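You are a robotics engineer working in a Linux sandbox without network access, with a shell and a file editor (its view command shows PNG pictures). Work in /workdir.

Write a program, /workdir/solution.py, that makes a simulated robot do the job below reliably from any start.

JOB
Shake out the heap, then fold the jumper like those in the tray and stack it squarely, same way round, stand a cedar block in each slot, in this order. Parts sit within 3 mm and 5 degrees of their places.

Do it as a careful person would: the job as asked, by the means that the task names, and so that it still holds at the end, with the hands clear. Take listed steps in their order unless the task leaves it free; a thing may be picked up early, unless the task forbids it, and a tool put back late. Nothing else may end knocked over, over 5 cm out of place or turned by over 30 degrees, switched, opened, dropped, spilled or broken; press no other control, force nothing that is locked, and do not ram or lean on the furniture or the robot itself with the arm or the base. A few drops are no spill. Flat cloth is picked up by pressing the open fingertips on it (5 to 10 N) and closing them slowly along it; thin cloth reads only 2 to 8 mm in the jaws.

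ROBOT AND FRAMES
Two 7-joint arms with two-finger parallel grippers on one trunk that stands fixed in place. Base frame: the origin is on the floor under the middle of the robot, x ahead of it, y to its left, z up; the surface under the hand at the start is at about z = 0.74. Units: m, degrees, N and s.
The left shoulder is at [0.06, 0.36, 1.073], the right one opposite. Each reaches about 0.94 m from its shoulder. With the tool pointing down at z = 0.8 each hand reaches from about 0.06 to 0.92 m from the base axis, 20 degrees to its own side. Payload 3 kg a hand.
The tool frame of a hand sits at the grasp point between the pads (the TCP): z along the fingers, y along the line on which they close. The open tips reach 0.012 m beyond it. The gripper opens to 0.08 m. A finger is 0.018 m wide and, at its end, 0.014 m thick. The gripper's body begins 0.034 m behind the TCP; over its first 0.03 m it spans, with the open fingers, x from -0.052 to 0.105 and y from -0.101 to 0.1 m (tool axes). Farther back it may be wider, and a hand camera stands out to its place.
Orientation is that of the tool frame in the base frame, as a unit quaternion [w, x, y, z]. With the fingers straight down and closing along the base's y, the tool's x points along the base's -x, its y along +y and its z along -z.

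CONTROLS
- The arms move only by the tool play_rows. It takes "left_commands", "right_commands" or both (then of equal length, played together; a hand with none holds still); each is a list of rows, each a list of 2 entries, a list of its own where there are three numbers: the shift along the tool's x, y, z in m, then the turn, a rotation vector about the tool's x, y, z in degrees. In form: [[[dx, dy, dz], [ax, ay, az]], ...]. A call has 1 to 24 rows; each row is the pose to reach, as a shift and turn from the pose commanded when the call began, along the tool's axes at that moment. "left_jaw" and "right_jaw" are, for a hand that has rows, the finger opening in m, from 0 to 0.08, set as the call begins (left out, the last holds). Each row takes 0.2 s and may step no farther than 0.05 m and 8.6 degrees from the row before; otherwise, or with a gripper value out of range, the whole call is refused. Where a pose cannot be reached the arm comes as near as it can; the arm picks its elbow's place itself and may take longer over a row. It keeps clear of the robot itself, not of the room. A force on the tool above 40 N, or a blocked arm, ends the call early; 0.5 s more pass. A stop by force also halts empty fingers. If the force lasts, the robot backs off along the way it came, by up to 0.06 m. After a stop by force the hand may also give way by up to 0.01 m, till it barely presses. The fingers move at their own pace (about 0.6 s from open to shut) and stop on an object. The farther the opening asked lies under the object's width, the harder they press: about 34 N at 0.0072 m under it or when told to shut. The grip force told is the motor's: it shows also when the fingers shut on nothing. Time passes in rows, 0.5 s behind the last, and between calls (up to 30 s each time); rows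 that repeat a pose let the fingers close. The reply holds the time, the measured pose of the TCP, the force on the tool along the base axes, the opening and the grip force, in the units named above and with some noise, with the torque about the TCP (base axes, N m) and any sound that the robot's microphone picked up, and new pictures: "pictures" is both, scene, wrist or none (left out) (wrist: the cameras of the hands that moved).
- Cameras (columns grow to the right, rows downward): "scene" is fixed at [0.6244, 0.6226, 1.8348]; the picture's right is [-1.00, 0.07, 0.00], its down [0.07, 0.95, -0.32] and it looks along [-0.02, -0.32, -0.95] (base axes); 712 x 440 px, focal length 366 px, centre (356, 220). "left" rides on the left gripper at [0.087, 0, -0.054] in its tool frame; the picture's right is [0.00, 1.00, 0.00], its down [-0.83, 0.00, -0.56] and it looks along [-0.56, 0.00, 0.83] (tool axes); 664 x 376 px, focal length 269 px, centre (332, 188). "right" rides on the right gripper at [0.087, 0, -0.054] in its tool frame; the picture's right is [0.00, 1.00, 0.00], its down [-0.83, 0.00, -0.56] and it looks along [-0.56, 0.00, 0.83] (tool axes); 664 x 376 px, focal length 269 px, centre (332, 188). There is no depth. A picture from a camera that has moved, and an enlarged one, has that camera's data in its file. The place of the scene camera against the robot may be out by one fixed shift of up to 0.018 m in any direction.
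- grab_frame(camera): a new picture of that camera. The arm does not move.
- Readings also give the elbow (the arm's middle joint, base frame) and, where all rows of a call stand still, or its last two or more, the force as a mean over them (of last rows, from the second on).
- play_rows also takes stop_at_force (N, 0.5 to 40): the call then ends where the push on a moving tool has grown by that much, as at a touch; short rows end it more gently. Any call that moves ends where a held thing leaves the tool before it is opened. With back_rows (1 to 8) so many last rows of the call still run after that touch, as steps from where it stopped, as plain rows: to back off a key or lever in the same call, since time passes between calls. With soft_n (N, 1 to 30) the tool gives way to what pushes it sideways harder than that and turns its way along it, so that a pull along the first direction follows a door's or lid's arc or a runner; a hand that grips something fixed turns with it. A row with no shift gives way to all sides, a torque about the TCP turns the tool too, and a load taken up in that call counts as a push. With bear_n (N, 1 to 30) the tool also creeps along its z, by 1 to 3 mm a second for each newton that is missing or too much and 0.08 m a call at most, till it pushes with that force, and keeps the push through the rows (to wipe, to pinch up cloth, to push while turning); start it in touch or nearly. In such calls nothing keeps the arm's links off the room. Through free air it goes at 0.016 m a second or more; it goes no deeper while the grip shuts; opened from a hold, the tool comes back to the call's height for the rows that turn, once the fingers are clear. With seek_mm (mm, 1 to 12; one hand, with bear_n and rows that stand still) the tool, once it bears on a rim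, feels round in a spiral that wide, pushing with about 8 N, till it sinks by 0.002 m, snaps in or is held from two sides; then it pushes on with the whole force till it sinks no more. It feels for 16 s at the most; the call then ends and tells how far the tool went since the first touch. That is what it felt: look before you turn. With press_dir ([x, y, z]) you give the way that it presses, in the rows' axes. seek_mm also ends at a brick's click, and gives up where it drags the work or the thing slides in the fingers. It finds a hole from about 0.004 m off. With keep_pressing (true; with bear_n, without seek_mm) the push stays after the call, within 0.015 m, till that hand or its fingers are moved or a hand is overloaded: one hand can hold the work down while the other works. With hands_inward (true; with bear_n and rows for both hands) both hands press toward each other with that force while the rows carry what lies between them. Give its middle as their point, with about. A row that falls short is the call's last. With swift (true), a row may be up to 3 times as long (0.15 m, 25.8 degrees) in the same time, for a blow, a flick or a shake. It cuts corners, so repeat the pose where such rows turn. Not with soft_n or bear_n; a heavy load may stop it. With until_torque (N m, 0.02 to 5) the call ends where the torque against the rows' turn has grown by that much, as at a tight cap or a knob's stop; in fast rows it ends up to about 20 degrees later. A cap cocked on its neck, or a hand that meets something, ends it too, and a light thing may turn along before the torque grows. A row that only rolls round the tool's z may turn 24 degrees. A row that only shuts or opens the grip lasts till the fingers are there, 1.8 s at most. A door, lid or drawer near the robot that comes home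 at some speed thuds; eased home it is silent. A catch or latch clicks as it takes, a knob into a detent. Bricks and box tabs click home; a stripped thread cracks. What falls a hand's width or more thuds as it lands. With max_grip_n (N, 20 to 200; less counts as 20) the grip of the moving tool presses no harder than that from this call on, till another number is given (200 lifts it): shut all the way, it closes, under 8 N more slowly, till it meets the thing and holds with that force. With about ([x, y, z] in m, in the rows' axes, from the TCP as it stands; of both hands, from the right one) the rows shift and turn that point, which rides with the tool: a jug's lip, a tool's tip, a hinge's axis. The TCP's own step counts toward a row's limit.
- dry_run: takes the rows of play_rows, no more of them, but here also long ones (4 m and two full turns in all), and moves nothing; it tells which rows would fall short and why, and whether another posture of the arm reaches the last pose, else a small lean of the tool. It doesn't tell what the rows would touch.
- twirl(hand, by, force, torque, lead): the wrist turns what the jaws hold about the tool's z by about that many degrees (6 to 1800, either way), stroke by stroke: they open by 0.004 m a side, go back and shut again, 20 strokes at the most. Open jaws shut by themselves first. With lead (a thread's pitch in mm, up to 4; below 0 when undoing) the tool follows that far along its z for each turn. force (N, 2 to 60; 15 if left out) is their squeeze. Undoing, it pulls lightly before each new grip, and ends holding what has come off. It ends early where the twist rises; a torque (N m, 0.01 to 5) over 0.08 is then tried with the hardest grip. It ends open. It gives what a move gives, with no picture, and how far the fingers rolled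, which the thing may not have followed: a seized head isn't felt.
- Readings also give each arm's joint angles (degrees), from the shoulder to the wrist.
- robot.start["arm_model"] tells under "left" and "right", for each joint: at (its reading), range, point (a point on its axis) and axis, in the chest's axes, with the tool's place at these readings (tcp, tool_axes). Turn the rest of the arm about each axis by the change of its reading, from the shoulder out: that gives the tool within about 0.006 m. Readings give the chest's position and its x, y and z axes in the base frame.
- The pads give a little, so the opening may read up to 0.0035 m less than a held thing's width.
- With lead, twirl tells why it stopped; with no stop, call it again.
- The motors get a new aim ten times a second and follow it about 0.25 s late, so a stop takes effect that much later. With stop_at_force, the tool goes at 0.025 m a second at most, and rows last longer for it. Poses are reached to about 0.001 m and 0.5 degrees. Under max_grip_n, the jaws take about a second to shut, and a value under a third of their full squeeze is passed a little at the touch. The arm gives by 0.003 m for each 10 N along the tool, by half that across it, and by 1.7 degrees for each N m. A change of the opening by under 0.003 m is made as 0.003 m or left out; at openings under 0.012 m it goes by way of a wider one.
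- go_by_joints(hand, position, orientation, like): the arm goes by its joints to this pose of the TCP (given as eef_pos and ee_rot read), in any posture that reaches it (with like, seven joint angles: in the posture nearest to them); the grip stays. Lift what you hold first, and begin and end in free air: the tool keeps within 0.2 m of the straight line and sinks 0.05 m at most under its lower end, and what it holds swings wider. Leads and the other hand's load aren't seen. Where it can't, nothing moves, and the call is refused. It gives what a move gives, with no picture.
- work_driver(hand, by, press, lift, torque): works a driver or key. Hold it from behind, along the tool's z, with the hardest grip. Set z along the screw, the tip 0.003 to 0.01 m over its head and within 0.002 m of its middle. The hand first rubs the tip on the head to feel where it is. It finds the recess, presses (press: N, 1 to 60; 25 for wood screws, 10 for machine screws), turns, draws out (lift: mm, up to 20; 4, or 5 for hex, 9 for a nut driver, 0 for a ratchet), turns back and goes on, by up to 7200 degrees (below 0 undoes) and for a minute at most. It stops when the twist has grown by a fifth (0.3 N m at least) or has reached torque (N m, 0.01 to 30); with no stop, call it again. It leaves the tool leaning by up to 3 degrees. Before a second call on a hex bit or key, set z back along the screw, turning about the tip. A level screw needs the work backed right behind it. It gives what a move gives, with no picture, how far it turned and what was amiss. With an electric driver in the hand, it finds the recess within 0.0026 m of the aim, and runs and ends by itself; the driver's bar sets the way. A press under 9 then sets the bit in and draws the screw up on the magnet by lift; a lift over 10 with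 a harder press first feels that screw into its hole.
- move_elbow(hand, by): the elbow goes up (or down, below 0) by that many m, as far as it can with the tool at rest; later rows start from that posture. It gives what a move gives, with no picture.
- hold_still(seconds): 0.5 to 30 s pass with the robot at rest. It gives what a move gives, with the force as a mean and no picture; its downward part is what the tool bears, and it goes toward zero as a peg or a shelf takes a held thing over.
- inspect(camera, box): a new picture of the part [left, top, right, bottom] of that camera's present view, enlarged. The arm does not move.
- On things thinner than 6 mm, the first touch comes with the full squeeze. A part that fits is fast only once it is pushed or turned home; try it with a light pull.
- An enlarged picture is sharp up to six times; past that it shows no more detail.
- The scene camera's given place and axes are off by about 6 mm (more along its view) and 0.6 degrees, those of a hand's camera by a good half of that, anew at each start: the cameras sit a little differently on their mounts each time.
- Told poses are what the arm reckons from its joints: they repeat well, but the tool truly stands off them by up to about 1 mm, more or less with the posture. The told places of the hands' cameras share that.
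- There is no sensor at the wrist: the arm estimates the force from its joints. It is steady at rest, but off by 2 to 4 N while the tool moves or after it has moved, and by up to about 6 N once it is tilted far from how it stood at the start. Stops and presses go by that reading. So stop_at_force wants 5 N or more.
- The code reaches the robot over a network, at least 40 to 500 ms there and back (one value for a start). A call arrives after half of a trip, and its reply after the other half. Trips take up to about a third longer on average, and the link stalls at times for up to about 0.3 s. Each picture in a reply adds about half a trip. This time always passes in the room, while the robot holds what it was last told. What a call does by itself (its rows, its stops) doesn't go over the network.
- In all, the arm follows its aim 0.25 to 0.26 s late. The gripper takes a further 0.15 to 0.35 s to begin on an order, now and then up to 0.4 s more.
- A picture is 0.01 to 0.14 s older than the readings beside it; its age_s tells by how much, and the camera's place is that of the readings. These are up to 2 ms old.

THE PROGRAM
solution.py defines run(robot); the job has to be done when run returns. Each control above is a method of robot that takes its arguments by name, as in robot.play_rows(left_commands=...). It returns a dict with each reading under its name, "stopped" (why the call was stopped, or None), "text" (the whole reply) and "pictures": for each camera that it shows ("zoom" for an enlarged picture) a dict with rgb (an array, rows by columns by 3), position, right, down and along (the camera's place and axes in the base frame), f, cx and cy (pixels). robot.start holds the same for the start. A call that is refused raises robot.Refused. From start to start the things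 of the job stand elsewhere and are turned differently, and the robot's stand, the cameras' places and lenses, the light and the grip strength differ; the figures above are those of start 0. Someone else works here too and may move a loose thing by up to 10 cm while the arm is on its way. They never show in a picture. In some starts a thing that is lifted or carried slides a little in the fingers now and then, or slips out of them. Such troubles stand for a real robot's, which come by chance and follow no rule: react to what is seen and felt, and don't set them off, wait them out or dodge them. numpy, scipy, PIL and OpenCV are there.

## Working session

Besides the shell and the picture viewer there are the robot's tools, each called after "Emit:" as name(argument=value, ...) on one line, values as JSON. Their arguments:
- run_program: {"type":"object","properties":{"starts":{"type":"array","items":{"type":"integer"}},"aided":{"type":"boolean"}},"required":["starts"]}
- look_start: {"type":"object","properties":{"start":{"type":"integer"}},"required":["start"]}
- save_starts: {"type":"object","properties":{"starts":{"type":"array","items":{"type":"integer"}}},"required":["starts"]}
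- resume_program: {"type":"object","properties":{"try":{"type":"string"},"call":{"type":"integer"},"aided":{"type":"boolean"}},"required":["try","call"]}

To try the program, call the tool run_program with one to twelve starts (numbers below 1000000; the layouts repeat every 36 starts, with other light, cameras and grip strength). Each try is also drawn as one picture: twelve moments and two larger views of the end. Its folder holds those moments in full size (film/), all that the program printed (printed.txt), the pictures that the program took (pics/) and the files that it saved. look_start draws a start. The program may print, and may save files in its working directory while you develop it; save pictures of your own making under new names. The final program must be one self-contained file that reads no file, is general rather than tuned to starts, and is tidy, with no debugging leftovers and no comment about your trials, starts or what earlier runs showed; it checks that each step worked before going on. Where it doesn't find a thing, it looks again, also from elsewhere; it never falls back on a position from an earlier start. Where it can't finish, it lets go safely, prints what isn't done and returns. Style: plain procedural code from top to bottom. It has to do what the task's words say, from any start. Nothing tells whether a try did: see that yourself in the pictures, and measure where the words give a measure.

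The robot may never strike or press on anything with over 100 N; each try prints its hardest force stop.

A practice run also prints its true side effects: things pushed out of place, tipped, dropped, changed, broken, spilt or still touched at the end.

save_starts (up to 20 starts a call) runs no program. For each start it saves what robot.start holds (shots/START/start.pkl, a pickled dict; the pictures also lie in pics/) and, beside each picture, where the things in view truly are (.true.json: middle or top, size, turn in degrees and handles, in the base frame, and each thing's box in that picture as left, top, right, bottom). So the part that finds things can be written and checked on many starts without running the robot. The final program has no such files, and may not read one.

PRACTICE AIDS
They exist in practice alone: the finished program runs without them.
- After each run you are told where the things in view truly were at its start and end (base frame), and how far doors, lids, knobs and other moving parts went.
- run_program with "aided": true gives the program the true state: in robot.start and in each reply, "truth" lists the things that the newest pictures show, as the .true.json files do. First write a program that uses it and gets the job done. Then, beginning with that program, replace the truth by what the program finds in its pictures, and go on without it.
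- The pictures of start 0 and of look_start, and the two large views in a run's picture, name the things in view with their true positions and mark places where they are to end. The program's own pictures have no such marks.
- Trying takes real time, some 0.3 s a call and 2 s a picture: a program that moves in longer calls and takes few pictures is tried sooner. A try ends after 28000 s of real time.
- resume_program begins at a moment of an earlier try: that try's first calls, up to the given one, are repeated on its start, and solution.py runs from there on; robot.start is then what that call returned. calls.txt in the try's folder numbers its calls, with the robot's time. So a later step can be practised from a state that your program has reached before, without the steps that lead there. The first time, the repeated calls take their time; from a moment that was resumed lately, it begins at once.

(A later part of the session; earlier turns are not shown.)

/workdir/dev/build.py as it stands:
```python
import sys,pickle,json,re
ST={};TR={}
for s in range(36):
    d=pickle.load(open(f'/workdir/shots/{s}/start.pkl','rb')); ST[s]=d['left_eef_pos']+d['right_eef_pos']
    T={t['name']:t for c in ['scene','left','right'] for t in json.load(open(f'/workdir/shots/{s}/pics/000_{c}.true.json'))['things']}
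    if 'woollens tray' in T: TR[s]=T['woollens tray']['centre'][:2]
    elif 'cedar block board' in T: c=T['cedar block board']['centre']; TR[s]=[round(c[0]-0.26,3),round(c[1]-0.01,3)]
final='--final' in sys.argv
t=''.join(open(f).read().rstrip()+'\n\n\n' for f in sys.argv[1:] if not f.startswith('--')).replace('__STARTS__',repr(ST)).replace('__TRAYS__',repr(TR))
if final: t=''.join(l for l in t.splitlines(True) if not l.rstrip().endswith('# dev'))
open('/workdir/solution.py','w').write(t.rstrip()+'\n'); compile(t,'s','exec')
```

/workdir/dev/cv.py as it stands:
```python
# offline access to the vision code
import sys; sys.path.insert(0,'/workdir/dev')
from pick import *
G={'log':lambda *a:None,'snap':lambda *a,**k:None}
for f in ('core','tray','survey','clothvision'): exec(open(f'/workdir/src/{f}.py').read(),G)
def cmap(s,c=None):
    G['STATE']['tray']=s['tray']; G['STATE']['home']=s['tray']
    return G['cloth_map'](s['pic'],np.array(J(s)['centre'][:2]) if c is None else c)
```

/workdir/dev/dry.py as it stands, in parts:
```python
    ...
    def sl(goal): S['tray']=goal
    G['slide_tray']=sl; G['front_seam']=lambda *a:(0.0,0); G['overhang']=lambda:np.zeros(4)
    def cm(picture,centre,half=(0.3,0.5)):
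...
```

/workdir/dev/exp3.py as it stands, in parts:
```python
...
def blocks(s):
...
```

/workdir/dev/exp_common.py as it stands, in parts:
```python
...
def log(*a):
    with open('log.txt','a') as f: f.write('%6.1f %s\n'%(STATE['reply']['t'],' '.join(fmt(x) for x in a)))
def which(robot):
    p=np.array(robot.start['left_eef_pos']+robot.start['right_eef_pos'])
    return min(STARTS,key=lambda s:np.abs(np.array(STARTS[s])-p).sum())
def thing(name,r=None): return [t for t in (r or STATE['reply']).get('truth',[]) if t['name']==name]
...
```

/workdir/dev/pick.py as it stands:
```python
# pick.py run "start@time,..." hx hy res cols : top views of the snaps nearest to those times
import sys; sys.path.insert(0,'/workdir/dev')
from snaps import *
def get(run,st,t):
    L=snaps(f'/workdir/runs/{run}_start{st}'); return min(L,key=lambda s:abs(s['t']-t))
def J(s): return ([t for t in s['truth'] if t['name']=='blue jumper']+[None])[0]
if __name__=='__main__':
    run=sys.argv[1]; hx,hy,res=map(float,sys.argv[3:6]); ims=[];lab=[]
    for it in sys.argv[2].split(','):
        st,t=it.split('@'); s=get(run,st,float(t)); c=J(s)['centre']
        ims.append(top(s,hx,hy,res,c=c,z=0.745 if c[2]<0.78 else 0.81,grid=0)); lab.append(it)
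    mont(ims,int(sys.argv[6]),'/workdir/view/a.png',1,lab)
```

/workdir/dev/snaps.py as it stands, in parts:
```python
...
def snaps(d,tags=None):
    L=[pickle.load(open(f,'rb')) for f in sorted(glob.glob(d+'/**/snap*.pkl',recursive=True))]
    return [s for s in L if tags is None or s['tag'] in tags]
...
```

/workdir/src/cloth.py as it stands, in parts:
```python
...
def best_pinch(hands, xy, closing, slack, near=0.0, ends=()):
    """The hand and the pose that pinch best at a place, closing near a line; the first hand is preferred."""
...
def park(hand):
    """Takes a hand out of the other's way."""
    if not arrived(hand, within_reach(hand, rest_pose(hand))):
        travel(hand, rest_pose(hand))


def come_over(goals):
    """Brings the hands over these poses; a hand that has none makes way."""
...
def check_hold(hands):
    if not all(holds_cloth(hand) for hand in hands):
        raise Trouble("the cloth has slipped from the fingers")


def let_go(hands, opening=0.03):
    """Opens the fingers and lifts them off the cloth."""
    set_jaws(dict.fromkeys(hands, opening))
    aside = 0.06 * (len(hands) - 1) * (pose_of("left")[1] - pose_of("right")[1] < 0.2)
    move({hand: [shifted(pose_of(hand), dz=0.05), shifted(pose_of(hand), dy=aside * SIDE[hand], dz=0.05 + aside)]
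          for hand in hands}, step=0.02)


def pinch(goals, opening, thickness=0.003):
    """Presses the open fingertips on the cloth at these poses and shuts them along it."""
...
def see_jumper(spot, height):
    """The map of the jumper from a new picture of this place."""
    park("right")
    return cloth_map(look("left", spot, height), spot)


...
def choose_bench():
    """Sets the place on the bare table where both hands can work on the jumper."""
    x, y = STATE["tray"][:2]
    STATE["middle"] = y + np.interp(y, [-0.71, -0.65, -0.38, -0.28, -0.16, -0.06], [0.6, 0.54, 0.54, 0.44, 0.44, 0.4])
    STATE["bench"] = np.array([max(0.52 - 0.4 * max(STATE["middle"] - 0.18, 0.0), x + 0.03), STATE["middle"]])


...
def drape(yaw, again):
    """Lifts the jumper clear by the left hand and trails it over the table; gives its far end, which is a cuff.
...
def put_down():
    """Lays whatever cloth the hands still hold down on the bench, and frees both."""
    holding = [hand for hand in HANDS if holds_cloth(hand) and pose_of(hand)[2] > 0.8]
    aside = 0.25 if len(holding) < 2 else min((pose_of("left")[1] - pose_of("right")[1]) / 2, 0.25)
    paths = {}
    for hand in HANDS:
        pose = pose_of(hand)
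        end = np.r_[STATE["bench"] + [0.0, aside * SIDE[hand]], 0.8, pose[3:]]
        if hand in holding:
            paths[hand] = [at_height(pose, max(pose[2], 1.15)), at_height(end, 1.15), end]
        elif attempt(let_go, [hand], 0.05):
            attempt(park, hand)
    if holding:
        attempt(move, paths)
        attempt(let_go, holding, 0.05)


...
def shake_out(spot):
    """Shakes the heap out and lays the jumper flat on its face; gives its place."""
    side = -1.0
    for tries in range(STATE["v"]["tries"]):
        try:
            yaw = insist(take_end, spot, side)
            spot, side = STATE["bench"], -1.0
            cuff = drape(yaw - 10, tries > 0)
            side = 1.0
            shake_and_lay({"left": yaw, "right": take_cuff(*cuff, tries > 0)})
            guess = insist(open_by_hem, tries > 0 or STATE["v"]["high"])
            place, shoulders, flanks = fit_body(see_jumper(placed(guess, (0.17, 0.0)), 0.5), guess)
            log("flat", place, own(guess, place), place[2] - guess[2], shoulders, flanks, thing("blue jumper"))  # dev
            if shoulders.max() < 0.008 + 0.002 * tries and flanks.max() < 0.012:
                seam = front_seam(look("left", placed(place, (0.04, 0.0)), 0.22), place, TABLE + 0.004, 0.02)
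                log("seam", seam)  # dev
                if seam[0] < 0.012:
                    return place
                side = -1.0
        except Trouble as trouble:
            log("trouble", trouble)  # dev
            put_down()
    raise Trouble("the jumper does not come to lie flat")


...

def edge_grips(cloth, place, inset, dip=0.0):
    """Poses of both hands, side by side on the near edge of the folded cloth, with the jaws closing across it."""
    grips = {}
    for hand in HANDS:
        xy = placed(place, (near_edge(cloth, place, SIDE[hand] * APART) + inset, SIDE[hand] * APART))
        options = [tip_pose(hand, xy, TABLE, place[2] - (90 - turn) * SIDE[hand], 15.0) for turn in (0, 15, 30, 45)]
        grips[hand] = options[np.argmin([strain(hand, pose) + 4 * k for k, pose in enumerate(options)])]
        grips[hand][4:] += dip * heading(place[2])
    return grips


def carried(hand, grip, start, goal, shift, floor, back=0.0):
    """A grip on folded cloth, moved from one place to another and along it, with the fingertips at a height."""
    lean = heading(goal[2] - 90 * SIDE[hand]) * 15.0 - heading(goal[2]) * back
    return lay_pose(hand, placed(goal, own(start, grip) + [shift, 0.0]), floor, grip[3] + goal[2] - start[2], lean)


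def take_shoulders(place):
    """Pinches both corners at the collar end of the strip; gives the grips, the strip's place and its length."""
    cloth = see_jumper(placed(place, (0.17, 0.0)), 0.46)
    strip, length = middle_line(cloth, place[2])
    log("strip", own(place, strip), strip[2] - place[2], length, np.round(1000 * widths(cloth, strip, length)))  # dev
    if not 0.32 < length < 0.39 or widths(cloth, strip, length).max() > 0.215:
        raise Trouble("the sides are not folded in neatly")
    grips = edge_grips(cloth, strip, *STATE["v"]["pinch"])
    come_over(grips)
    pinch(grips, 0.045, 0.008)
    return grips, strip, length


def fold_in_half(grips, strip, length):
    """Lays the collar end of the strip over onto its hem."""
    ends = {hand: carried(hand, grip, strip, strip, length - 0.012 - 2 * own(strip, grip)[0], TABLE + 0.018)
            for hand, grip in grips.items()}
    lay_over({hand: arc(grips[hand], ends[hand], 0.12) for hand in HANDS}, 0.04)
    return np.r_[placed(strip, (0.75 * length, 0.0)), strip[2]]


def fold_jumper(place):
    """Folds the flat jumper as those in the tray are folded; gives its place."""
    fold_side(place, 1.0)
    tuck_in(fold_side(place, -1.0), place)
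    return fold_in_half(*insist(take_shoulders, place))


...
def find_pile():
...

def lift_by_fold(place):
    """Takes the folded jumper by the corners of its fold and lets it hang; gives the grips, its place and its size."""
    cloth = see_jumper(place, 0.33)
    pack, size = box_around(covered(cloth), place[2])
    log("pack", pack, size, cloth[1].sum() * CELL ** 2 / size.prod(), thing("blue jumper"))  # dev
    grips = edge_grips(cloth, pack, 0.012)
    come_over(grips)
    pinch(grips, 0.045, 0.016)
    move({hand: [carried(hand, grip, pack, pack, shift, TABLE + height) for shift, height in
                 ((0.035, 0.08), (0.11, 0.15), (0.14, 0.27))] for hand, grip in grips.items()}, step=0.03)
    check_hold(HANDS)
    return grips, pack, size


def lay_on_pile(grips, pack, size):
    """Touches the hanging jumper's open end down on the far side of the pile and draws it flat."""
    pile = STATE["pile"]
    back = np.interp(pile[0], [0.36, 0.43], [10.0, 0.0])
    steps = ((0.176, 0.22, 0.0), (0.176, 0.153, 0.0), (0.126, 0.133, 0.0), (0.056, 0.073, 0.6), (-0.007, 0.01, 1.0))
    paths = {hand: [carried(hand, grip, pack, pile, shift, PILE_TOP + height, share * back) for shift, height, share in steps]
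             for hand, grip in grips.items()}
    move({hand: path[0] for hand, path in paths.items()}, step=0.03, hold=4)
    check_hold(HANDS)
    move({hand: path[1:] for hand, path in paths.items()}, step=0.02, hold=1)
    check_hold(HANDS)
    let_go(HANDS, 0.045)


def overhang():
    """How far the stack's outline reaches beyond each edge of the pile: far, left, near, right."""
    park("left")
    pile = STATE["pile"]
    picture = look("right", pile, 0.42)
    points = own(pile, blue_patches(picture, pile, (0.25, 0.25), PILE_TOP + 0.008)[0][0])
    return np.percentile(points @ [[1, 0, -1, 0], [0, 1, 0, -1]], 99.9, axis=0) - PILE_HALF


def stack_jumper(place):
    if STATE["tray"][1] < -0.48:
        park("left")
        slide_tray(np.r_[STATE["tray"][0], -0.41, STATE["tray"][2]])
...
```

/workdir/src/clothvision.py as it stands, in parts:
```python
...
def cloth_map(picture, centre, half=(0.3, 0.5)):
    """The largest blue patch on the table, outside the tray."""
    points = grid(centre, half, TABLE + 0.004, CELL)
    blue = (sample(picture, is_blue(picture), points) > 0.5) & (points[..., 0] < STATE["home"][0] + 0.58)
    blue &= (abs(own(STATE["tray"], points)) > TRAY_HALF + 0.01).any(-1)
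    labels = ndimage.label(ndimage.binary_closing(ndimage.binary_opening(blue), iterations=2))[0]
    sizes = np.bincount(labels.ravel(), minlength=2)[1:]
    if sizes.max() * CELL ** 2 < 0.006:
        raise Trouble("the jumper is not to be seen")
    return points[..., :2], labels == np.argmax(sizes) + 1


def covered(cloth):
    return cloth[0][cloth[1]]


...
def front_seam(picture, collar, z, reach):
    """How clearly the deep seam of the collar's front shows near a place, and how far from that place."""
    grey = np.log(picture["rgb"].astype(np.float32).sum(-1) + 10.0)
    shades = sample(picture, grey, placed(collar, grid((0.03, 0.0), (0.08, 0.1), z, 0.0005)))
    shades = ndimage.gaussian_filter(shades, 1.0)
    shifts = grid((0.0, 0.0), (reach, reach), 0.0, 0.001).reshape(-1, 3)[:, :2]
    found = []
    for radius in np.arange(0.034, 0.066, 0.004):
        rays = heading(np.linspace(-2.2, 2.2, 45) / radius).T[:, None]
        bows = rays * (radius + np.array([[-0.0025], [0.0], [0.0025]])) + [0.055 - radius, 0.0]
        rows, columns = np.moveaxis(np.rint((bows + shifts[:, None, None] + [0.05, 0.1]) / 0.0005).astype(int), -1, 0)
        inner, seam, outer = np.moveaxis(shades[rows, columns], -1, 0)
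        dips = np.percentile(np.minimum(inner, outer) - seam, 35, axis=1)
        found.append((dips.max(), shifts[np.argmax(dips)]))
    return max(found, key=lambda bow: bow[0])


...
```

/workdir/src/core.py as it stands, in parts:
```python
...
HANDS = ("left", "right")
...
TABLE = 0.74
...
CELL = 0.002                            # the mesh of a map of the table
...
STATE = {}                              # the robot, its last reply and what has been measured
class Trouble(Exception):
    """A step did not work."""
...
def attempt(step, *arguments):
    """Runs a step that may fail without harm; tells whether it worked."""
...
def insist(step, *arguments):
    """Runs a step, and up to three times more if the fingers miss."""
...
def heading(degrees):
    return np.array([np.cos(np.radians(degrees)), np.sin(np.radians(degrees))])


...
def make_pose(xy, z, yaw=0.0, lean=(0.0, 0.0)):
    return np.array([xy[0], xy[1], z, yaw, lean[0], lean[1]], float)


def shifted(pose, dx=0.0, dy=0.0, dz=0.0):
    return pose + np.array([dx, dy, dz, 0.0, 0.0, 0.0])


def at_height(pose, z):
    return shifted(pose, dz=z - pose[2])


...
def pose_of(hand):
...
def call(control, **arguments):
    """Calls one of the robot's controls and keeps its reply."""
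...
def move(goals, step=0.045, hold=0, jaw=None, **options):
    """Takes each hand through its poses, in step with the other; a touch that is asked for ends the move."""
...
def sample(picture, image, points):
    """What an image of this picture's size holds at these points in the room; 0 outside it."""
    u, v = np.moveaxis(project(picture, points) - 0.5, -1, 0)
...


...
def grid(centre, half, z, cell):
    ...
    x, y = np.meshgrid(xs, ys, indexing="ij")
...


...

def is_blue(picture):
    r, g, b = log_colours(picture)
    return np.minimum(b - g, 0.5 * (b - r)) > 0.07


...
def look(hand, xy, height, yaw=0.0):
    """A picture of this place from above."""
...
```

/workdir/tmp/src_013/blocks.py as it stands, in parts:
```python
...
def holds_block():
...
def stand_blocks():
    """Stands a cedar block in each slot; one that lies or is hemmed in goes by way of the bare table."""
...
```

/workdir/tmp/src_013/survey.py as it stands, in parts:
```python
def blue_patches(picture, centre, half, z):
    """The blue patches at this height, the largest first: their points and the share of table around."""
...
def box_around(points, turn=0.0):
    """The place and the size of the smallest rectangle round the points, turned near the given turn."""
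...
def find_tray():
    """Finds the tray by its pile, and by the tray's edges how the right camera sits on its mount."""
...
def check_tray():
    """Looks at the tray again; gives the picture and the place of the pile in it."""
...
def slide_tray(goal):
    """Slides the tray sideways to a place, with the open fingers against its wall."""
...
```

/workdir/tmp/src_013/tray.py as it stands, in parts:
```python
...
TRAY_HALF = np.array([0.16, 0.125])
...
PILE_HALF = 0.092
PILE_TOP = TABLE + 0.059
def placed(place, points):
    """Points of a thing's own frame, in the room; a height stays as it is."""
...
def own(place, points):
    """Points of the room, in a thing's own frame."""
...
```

View /workdir/view/a.png

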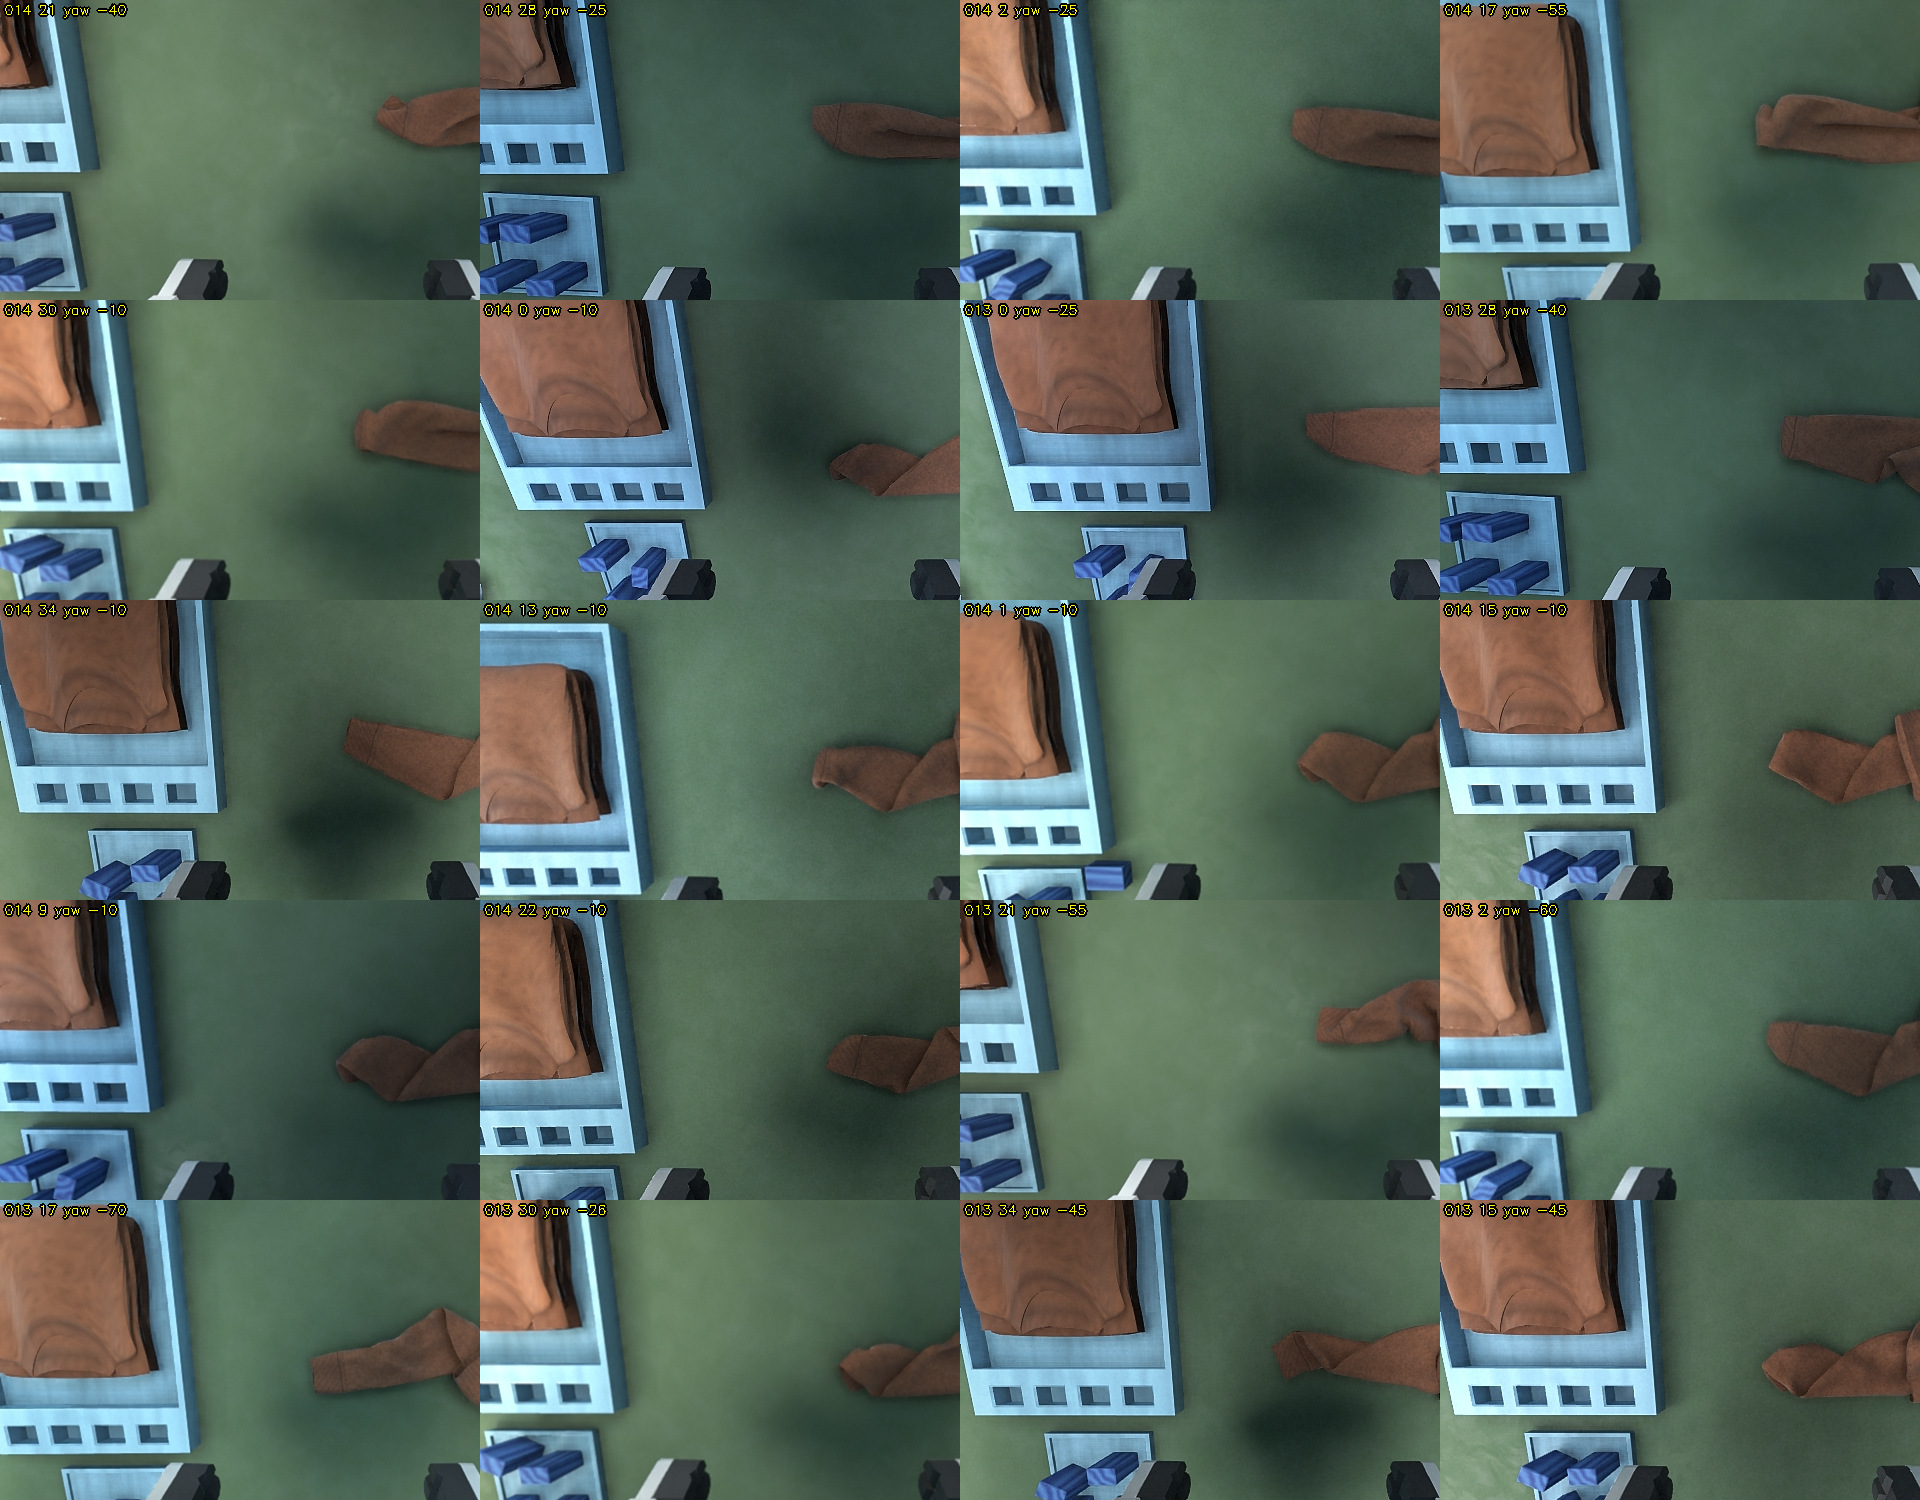

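```bash
cd /workdir && mkdir -p tmp/src_014 && cp src/*.py tmp/src_014/ && python3 - <<'E'
import re
p='/workdir/src/cloth.py'; t=open(p).read()
def sub(a,b):
    global t
    assert t.count(a)==1,(t.count(a),a); t=t.replace(a,b)
sub('''    aside = 0.25 if len(holding) < 2 else min((pose_of("left")[1] - pose_of("right")[1]) / 2, 0.25)
''','''    aside = np.clip((pose_of("left")[1] - pose_of("right")[1]) / 2, 0.0, 0.25) if len(holding) == 2 else 0.2 * ("left" in holding)
''')
sub('''    for tries in range(STATE["v"]["tries"]):
''','''    for tries in range(5):
''')
sub("drape(yaw - 10, tries > 0)",'drape(yaw + STATE["v"]["drape"], tries > 0)')
sub('insist(open_by_hem, tries > 0 or STATE["v"]["high"])','insist(open_by_hem, tries > 0)')
sub('edge_grips(cloth, strip, *STATE["v"]["pinch"])','edge_grips(cloth, strip, 0.012, 6.0)')
sub('def edge_grips(cloth, place, inset, dip=0.0):','def edge_grips(cloth, place, inset, dip):')
sub("length - 0.012 - 2 * own","length - 0.015 - 2 * own")
i=t.index("def lift_by_fold")
t=t[:i]+'''def lift_by_fold(place):
    """Takes the folded jumper by the corners of its fold and lets it hang; gives the grips and its place."""
    cloth = see_jumper(place, 0.33)
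    pack, size = box_around(covered(cloth), place[2])
    fill = len(covered(cloth)) * CELL ** 2 / size.prod()
    log("pack", pack, size, fill, thing("blue jumper"))  # dev
    if size.min() < 0.15 or size.max() > 0.225 or fill < 0.78:
        raise Trouble("the folded jumper is not square")
    inset, opening = STATE["v"]["pinch"]
    grips = edge_grips(cloth, pack, inset, 7.0)
    come_over(grips)
    pinch(grips, opening, 0.016)
    move({hand: [carried(hand, grip, pack, pack, shift, TABLE + height) for shift, height in
                 ((0.02, 0.08), (0.06, 0.17), (0.06, 0.3))] for hand, grip in grips.items()}, step=0.03)
    check_hold(HANDS)
    return grips, pack


def lay_on_pile(grips, pack):
    """Trails the hanging jumper across the pile, which turns a dangling cuff under, and lays it back from the far edge."""
    pile = STATE["pile"]
    back = np.interp(pile[0], [0.36, 0.43], [10.0, 0.0])
    sweep = STATE["v"]["sweep"]
    steps = ((0.06, 0.26, 0.0), (0.11, sweep + 0.02, 0.0), (0.174, sweep, 0.0), (0.168, 0.153, 0.0), (0.126, 0.133, 0.0),
             (0.056, 0.073, 0.6), (-0.004, 0.01, 1.0))
    paths = {hand: [carried(hand, grip, pack, pile, shift, PILE_TOP + height, share * back) for shift, height, share in steps]
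             for hand, grip in grips.items()}
    move({hand: path[0] for hand, path in paths.items()}, step=0.03, hold=4)
    call("grab_frame", camera="scene")  # dev
    check_hold(HANDS)
    move({hand: path[1:] for hand, path in paths.items()}, step=0.015, hold=1)
    check_hold(HANDS)
    let_go(HANDS, 0.045)


def stack_jumper(place):
    """Lays the folded jumper on the pile; a tray that only one hand can reach is slid nearer first."""
    if STATE["tray"][1] < -0.48:
        park("left")
        slide_tray(np.r_[STATE["tray"][0], -0.41, STATE["tray"][2]])
    find_pile()
    lay_on_pile(*insist(lift_by_fold, place))


def overhang(way):
    """How far the stack reaches beyond one edge of the pile, as seen from straight over that edge."""
    pile = STATE["pile"]
    picture = look("right", placed(pile, (PILE_HALF + 0.01) * way), 0.36)
    patches = blue_patches(picture, pile, (0.25, 0.25), PILE_TOP)
    if not patches:
        raise Trouble("the pile is not to be seen")
    return np.percentile(own(pile, patches[0][0]) @ way, 99.9) - PILE_HALF


def stack_faults(slack):
    """Looks at the jumper on the pile and tells what is amiss with it."""
    park("left")
    pile, top = STATE["pile"], PILE_TOP + 0.025
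    picture = look("right", pile, 0.3)
    seam, (along, aside) = front_seam(picture, np.r_[placed(pile, (0.08, 0.0)), pile[2] + 180], top, 0.035)
    shades = ndimage.gaussian_filter(sample(picture, log_grey(picture), placed(pile, grid((-0.02, 0.0), (0.055, 0.07), top, 0.001))), 2.0)
    creases = np.hypot(*np.gradient(shades)).mean()
    beyond = [overhang(heading(turn)) for turn in (0, 90, 180, 270)]
    log("stack", seam, along, aside, creases, beyond, thing("blue jumper"), thing("folded jumper"))  # dev
    faults = {"its collar does not show in the middle": seam < 0.008 or abs(aside) > 0.019 + slack or abs(along) > 0.025 + slack,
              "it is not smooth": creases > 0.021,
              "it reaches over the pile's edge": max(beyond) > 0.016 + slack}
    return [fault for fault, found in faults.items() if found]


def take_off_tray():
    """Lifts the jumper off the tray and sets it down on the bench."""
    park("left")
    patches = blue_patches(check_tray()[0], STATE["tray"], (0.3, 0.3), PILE_TOP)
    if not patches:
        raise Trouble("the jumper is not to be seen")
    grip = shifted(best_pinch(["right"], patches[0][0].mean(0) + [0.03, 0.0], (1.0, 0.0), 45, 90.0)[1], dz=PILE_TOP - TABLE)
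    come_over({"right": grip})
    pinch({"right": grip}, 0.04, 0.035)
    move({"right": [at_height(grip, 1.3), make_pose(STATE["bench"] - [0.0, 0.1], 1.3, grip[3])]})
    put_down()


def start_over():
    """Gets the jumper back onto the bare table and the tray out of its way."""
    put_down()
    for _ in range(3):
        if attempt(find_jumper, STATE["bench"]):
            break
        attempt(take_off_tray)
    return_tray()


def return_tray():
    if np.linalg.norm(STATE["tray"][:2] - STATE["home"][:2]) > 0.025:
        park("left")
        slide_tray(STATE["home"])


def fold_and_stack():
    """Shakes out, folds and stacks the jumper, anew if it does not turn out well; tells what is still amiss with it."""
    spot, faults = STATE["home"][:2] + [0.3, 0.74], None
    for rounds in range(STATE["v"]["rounds"]):
        if rounds:
            start_over()
        try:
            stack_jumper(fold_jumper(shake_out(spot)))
            faults = stack_faults(0.002 * rounds)
        except Trouble as trouble:
            log("round trouble", trouble)  # dev
            faults = trouble
        log("round", rounds, faults)  # dev
        if not faults or STATE["reply"]["t"] > STATE["v"]["time"]:
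            break
        spot = STATE["bench"]
    if isinstance(faults, Trouble):
        raise faults
    return faults
'''
open(p,'w').write(t)

p='/workdir/src/clothvision.py'; t=open(p).read()
sub('''    blue &= (abs(own(STATE["tray"], points)) > TRAY_HALF + 0.01).any(-1)
''','''    for height in (0.0, 0.08):
        on_ray = points + (picture["position"] - points) * height / (picture["position"][2] - TABLE)
        blue &= (abs(own(STATE["tray"], on_ray)) > TRAY_HALF + 0.01).any(-1)
''')
sub('''    grey = np.log(picture["rgb"].astype(np.float32).sum(-1) + 10.0)
    shades = sample(picture, grey, placed(collar, grid((0.03, 0.0), (0.08, 0.1), z, 0.0005)))
''','''    shades = sample(picture, log_grey(picture), placed(collar, grid((0.03, 0.0), (0.08, 0.1), z, 0.0005)))
''')
open(p,'w').write(t)
p='/workdir/src/core.py'; t=open(p).read()
sub('''def is_blue(picture):''','''def log_grey(picture):
    return np.log(picture["rgb"].astype(np.float32).sum(-1) + 10.0)


def is_blue(picture):''')
open(p,'w').write(t)
E
cat > src/main.py <<'E'
# ---------------------------------------------------------------- the job

def clear_away():
    """Sets down whatever the hands hold, puts the tray in its place and takes the hands away."""
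    if holds_block():
        attempt(set_aside)
    put_down()
    if not attempt(return_tray):
        print("Not done: the tray is not back in its place.")
    for hand in HANDS:
        attempt(park, hand)


def run(robot):
    STATE.update(robot=robot, reply=robot.start, yaw=dict.fromkeys(HANDS, 0.0), mount={hand: np.zeros(6) for hand in HANDS})
    STATE["v"] = VAR[which(robot)]  # dev
    try:
        find_tray()
    except Trouble as trouble:
        print("Nothing is done: %s." % trouble)
        return
    STATE["home"] = STATE["tray"]
    choose_bench()
    log("bench", STATE["bench"], STATE.get("v"))  # dev
    left = "folding and stacking the jumper, standing the blocks"
    try:
        for fault in fold_and_stack():
            print("Not done neatly: the jumper is stacked, but %s." % fault)
        left = "standing the blocks"
        stand_blocks()
    except Trouble as trouble:
        print("Not done: %s; %s." % (left, trouble))
    clear_away()
    log("done")  # dev
E
cat > dev/exp11.py <<'E'
def var(drape,cuff,pinch,sweep,rounds=1): return dict(drape=drape,cuff=cuff,pinch=pinch,sweep=sweep,rounds=rounds,time=360)
P1=(0.012,0.045); P2=(0.018,0.056); C1=(0.29,0.045); C2=(0.30,0.02); C3=(0.305,-0.005)
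VAR={0:var(-40,C1,P1,0.18),34:var(-30,C2,P2,0.172),21:var(-40,C3,P1,0.18),28:var(-45,C2,P1,0.18),
     13:var(-30,C3,P2,0.172),2:var(-40,C1,P2,0.18),17:var(-30,C2,P1,0.172),1:var(-30,C1,P1,0.172),
     15:var(-40,C3,P1,0.18),22:var(-30,C1,P2,0.172),9:var(-40,C2,P2,0.18),30:var(-35,C3,P2,0.18)}
E
grep -n "def front_seam" -A16 src/clothvision.py
```

```text
90:def front_seam(picture, collar, z, reach):
91-    """How clearly the deep seam of the collar's front shows near a place, and how far from that place."""
92-    shades = sample(picture, log_grey(picture), placed(collar, grid((0.03, 0.0), (0.08, 0.1), z, 0.0005)))
93-    shades = ndimage.gaussian_filter(shades, 1.0)
94-    shifts = grid((0.0, 0.0), (reach, reach), 0.0, 0.001).reshape(-1, 3)[:, :2]
95-    found = []
96-    for radius in np.arange(0.034, 0.066, 0.004):
97-        rays = heading(np.linspace(-2.2, 2.2, 45) / radius).T[:, None]
98-        bows = rays * (radius + np.array([[-0.0025], [0.0], [0.0025]])) + [0.055 - radius, 0.0]
99-        rows, columns = np.moveaxis(np.rint((bows + shifts[:, None, None] + [0.05, 0.1]) / 0.0005).astype(int), -1, 0)
100-        inner, seam, outer = np.moveaxis(shades[rows, columns], -1, 0)
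101-        dips = np.percentile(np.minimum(inner, outer) - seam, 35, axis=1)
102-        found.append((dips.max(), shifts[np.argmax(dips)]))
103-    return max(found, key=lambda bow: bow[0])
104-
105-
106-def edge_at(cloth, place, side, u):
```

```bash
cd /workdir && sed -i 's/for tries in range(5):/for tries in range(STATE["v"]["tries"]):/' src/cloth.py && cat > dev/exp11.py <<'E'
def var(drape,cuff,pinch,sweep,redo=0): return dict(drape=drape,cuff=cuff,pinch=pinch,sweep=sweep,rounds=1,time=360,redo=redo,tries=3)
P1=(0.012,0.045); P2=(0.018,0.056); C1=(0.29,0.045); C2=(0.30,0.02); C3=(0.305,-0.005)
VAR={0:var(-40,C1,P1,0.18),34:var(-30,C2,P2,0.172,1),21:var(-40,C3,P1,0.18),28:var(-45,C2,P1,0.18,1),
     13:var(-30,C3,P2,0.172),2:var(-40,C1,P2,0.18,1),17:var(-30,C2,P1,0.172),1:var(-30,C1,P1,0.172),
     15:var(-40,C3,P1,0.18,1),22:var(-30,C1,P2,0.172),9:var(-40,C2,P2,0.18),30:var(-35,C3,P2,0.18)}
_stand=stand_blocks
def stand_blocks():
    if STATE['v']['redo']: start_over(); log('over'); shake_out(STATE['bench'])
    else: _stand()
E
sed -i "s/G\['overhang'\]=lambda:np.zeros(4)/G['overhang']=lambda w:(G['look']('right',G['placed'](S['pile'],0.102*w),0.36),0.0)[1]/" dev/dry.py
cat > dev/mk.sh <<'E'
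#!/bin/bash
cd /workdir; dev/b.sh src/clothvision.py src/cloth.py src/blockvision.py src/blocks.py dev/exp_common.py dev/$1.py src/main.py; python3 dev/lint.py
E
chmod +x dev/mk.sh; dev/mk.sh exp11; python3 dev/dry.py 0 21 13 28 2 2>&1 | cut -c1-700
```

```text
unused ['json', 'rep', 'time']
== 0 0.432 -0.06
Traceback (most recent call last):
  File "/workdir/dev/dry.py", line 43, in <module>
    print('==',st,x0,y0); G['run'](rob)
                          ~~~~~~~~^^^^^
  File "<string>", line 1561, in run
  File "<string>", line 1163, in fold_and_stack
  File "<string>", line 1115, in stack_faults
TypeError: cannot unpack non-iterable int object
```

```bash
cd /workdir && sed -i "s/G\['front_seam'\]=lambda \*a:(0.0,0)/G['front_seam']=lambda *a:(0.0,(0,0))/" dev/dry.py && python3 dev/dry.py 0 21 13 28 2 34 2>&1 | cut -c1-700; python3 - <<'E'
# offline: stack check pieces and the new tray mask on saved pictures
import sys; sys.path.insert(0,'/workdir/dev')
from cv import *
import time,re
for st in (28,34,9,1):
    d=f'/workdir/runs/014_start{st}'; pile=np.array(eval(re.findall(r' pile (\[.*?\])',open(d+'/log.txt').read())[-1])); s=snaps(d,['end'])[0]
    t=time.time(); r=G['front_seam'](s['pic'],np.r_[G['placed'](pile,(0.08,0.0)),pile[2]+180],0.824,0.035); print(st,r,time.time()-t)
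E
```

```text
== 0 0.432 -0.06
Not done neatly: the jumper is stacked, but its collar does not show in the middle.
   143 calls; lookl:24/0/145/52 drapel:26/0/105/44 lookr:24/0/197/67 open_by_hemr:24/0/12/88 open_by_heml:30/0/27/52 shake_outr:23/0/94/88 fold_flapl:23/0/54/94 fold_in_halfr:38/0/12/143 put_downr:23/0/285/88
== 21 0.382 -0.71
Not done neatly: the jumper is stacked, but its collar does not show in the middle.
   145 calls; lookl:24/0/145/28 drapel:66/0/72/73 lookr:24/0/186/89 fold_flapl:23/0/54/63 put_downr:23/0/285/142
== 13 0.532 -0.36
Not done neatly: the jumper is stacked, but its collar does not show in the middle.
   144 calls; lookl:24/0/145/49 take_endl:38/0/24/65 drapel:43/0/69/49 lookr:24/0/198/83 fold_flapl:23/0/54/82 lay_on_pilel:24/0/86/133 put_downr:23/0/285/115
== 28 0.382 -0.51
Not done neatly: the jumper is stacked, but its collar does not show in the middle.
   144 calls; lookl:24/0/145/36 drapel:60/0/104/24 lookr:24/0/186/89 fold_flapl:23/0/46/70 put_downr:23/0/285/136
== 2 0.432 -0.46
Not done neatly: the jumper is stacked, but its collar does not show in the middle.
   144 calls; lookl:24/0/145/37 drapel:52/0/104/29 lookr:24/0/196/88 fold_flapl:23/0/54/73 lay_on_pilel:32/0/83/138 put_downr:23/0/285/129
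== 34 0.432 -0.16
Not done neatly: the jumper is stacked, but its collar does not show in the middle.
   144 calls; lookl:24/0/145/55 drapel:32/0/104/37 lookr:24/0/197/75 open_by_heml:45/0/10/114 fold_flapl:23/0/54/88 fold_in_halfr:23/0/16/147 lift_by_foldr:23/0/34/96 put_downr:23/0/285/96
28 (np.float64(0.058835503605446066), array([0.013, 0.006])) 0.16897273063659668
34 (np.float64(0.05417361440549051), array([0.005, 0.001])) 0.12954306602478027
9 (np.float64(0.06243941621611526), array([ 0.008, -0.008])) 0.11803054809570312
1 (np.float64(0.028796476233326544), array([ 0.01 , -0.028])) 0.11306333541870117
```

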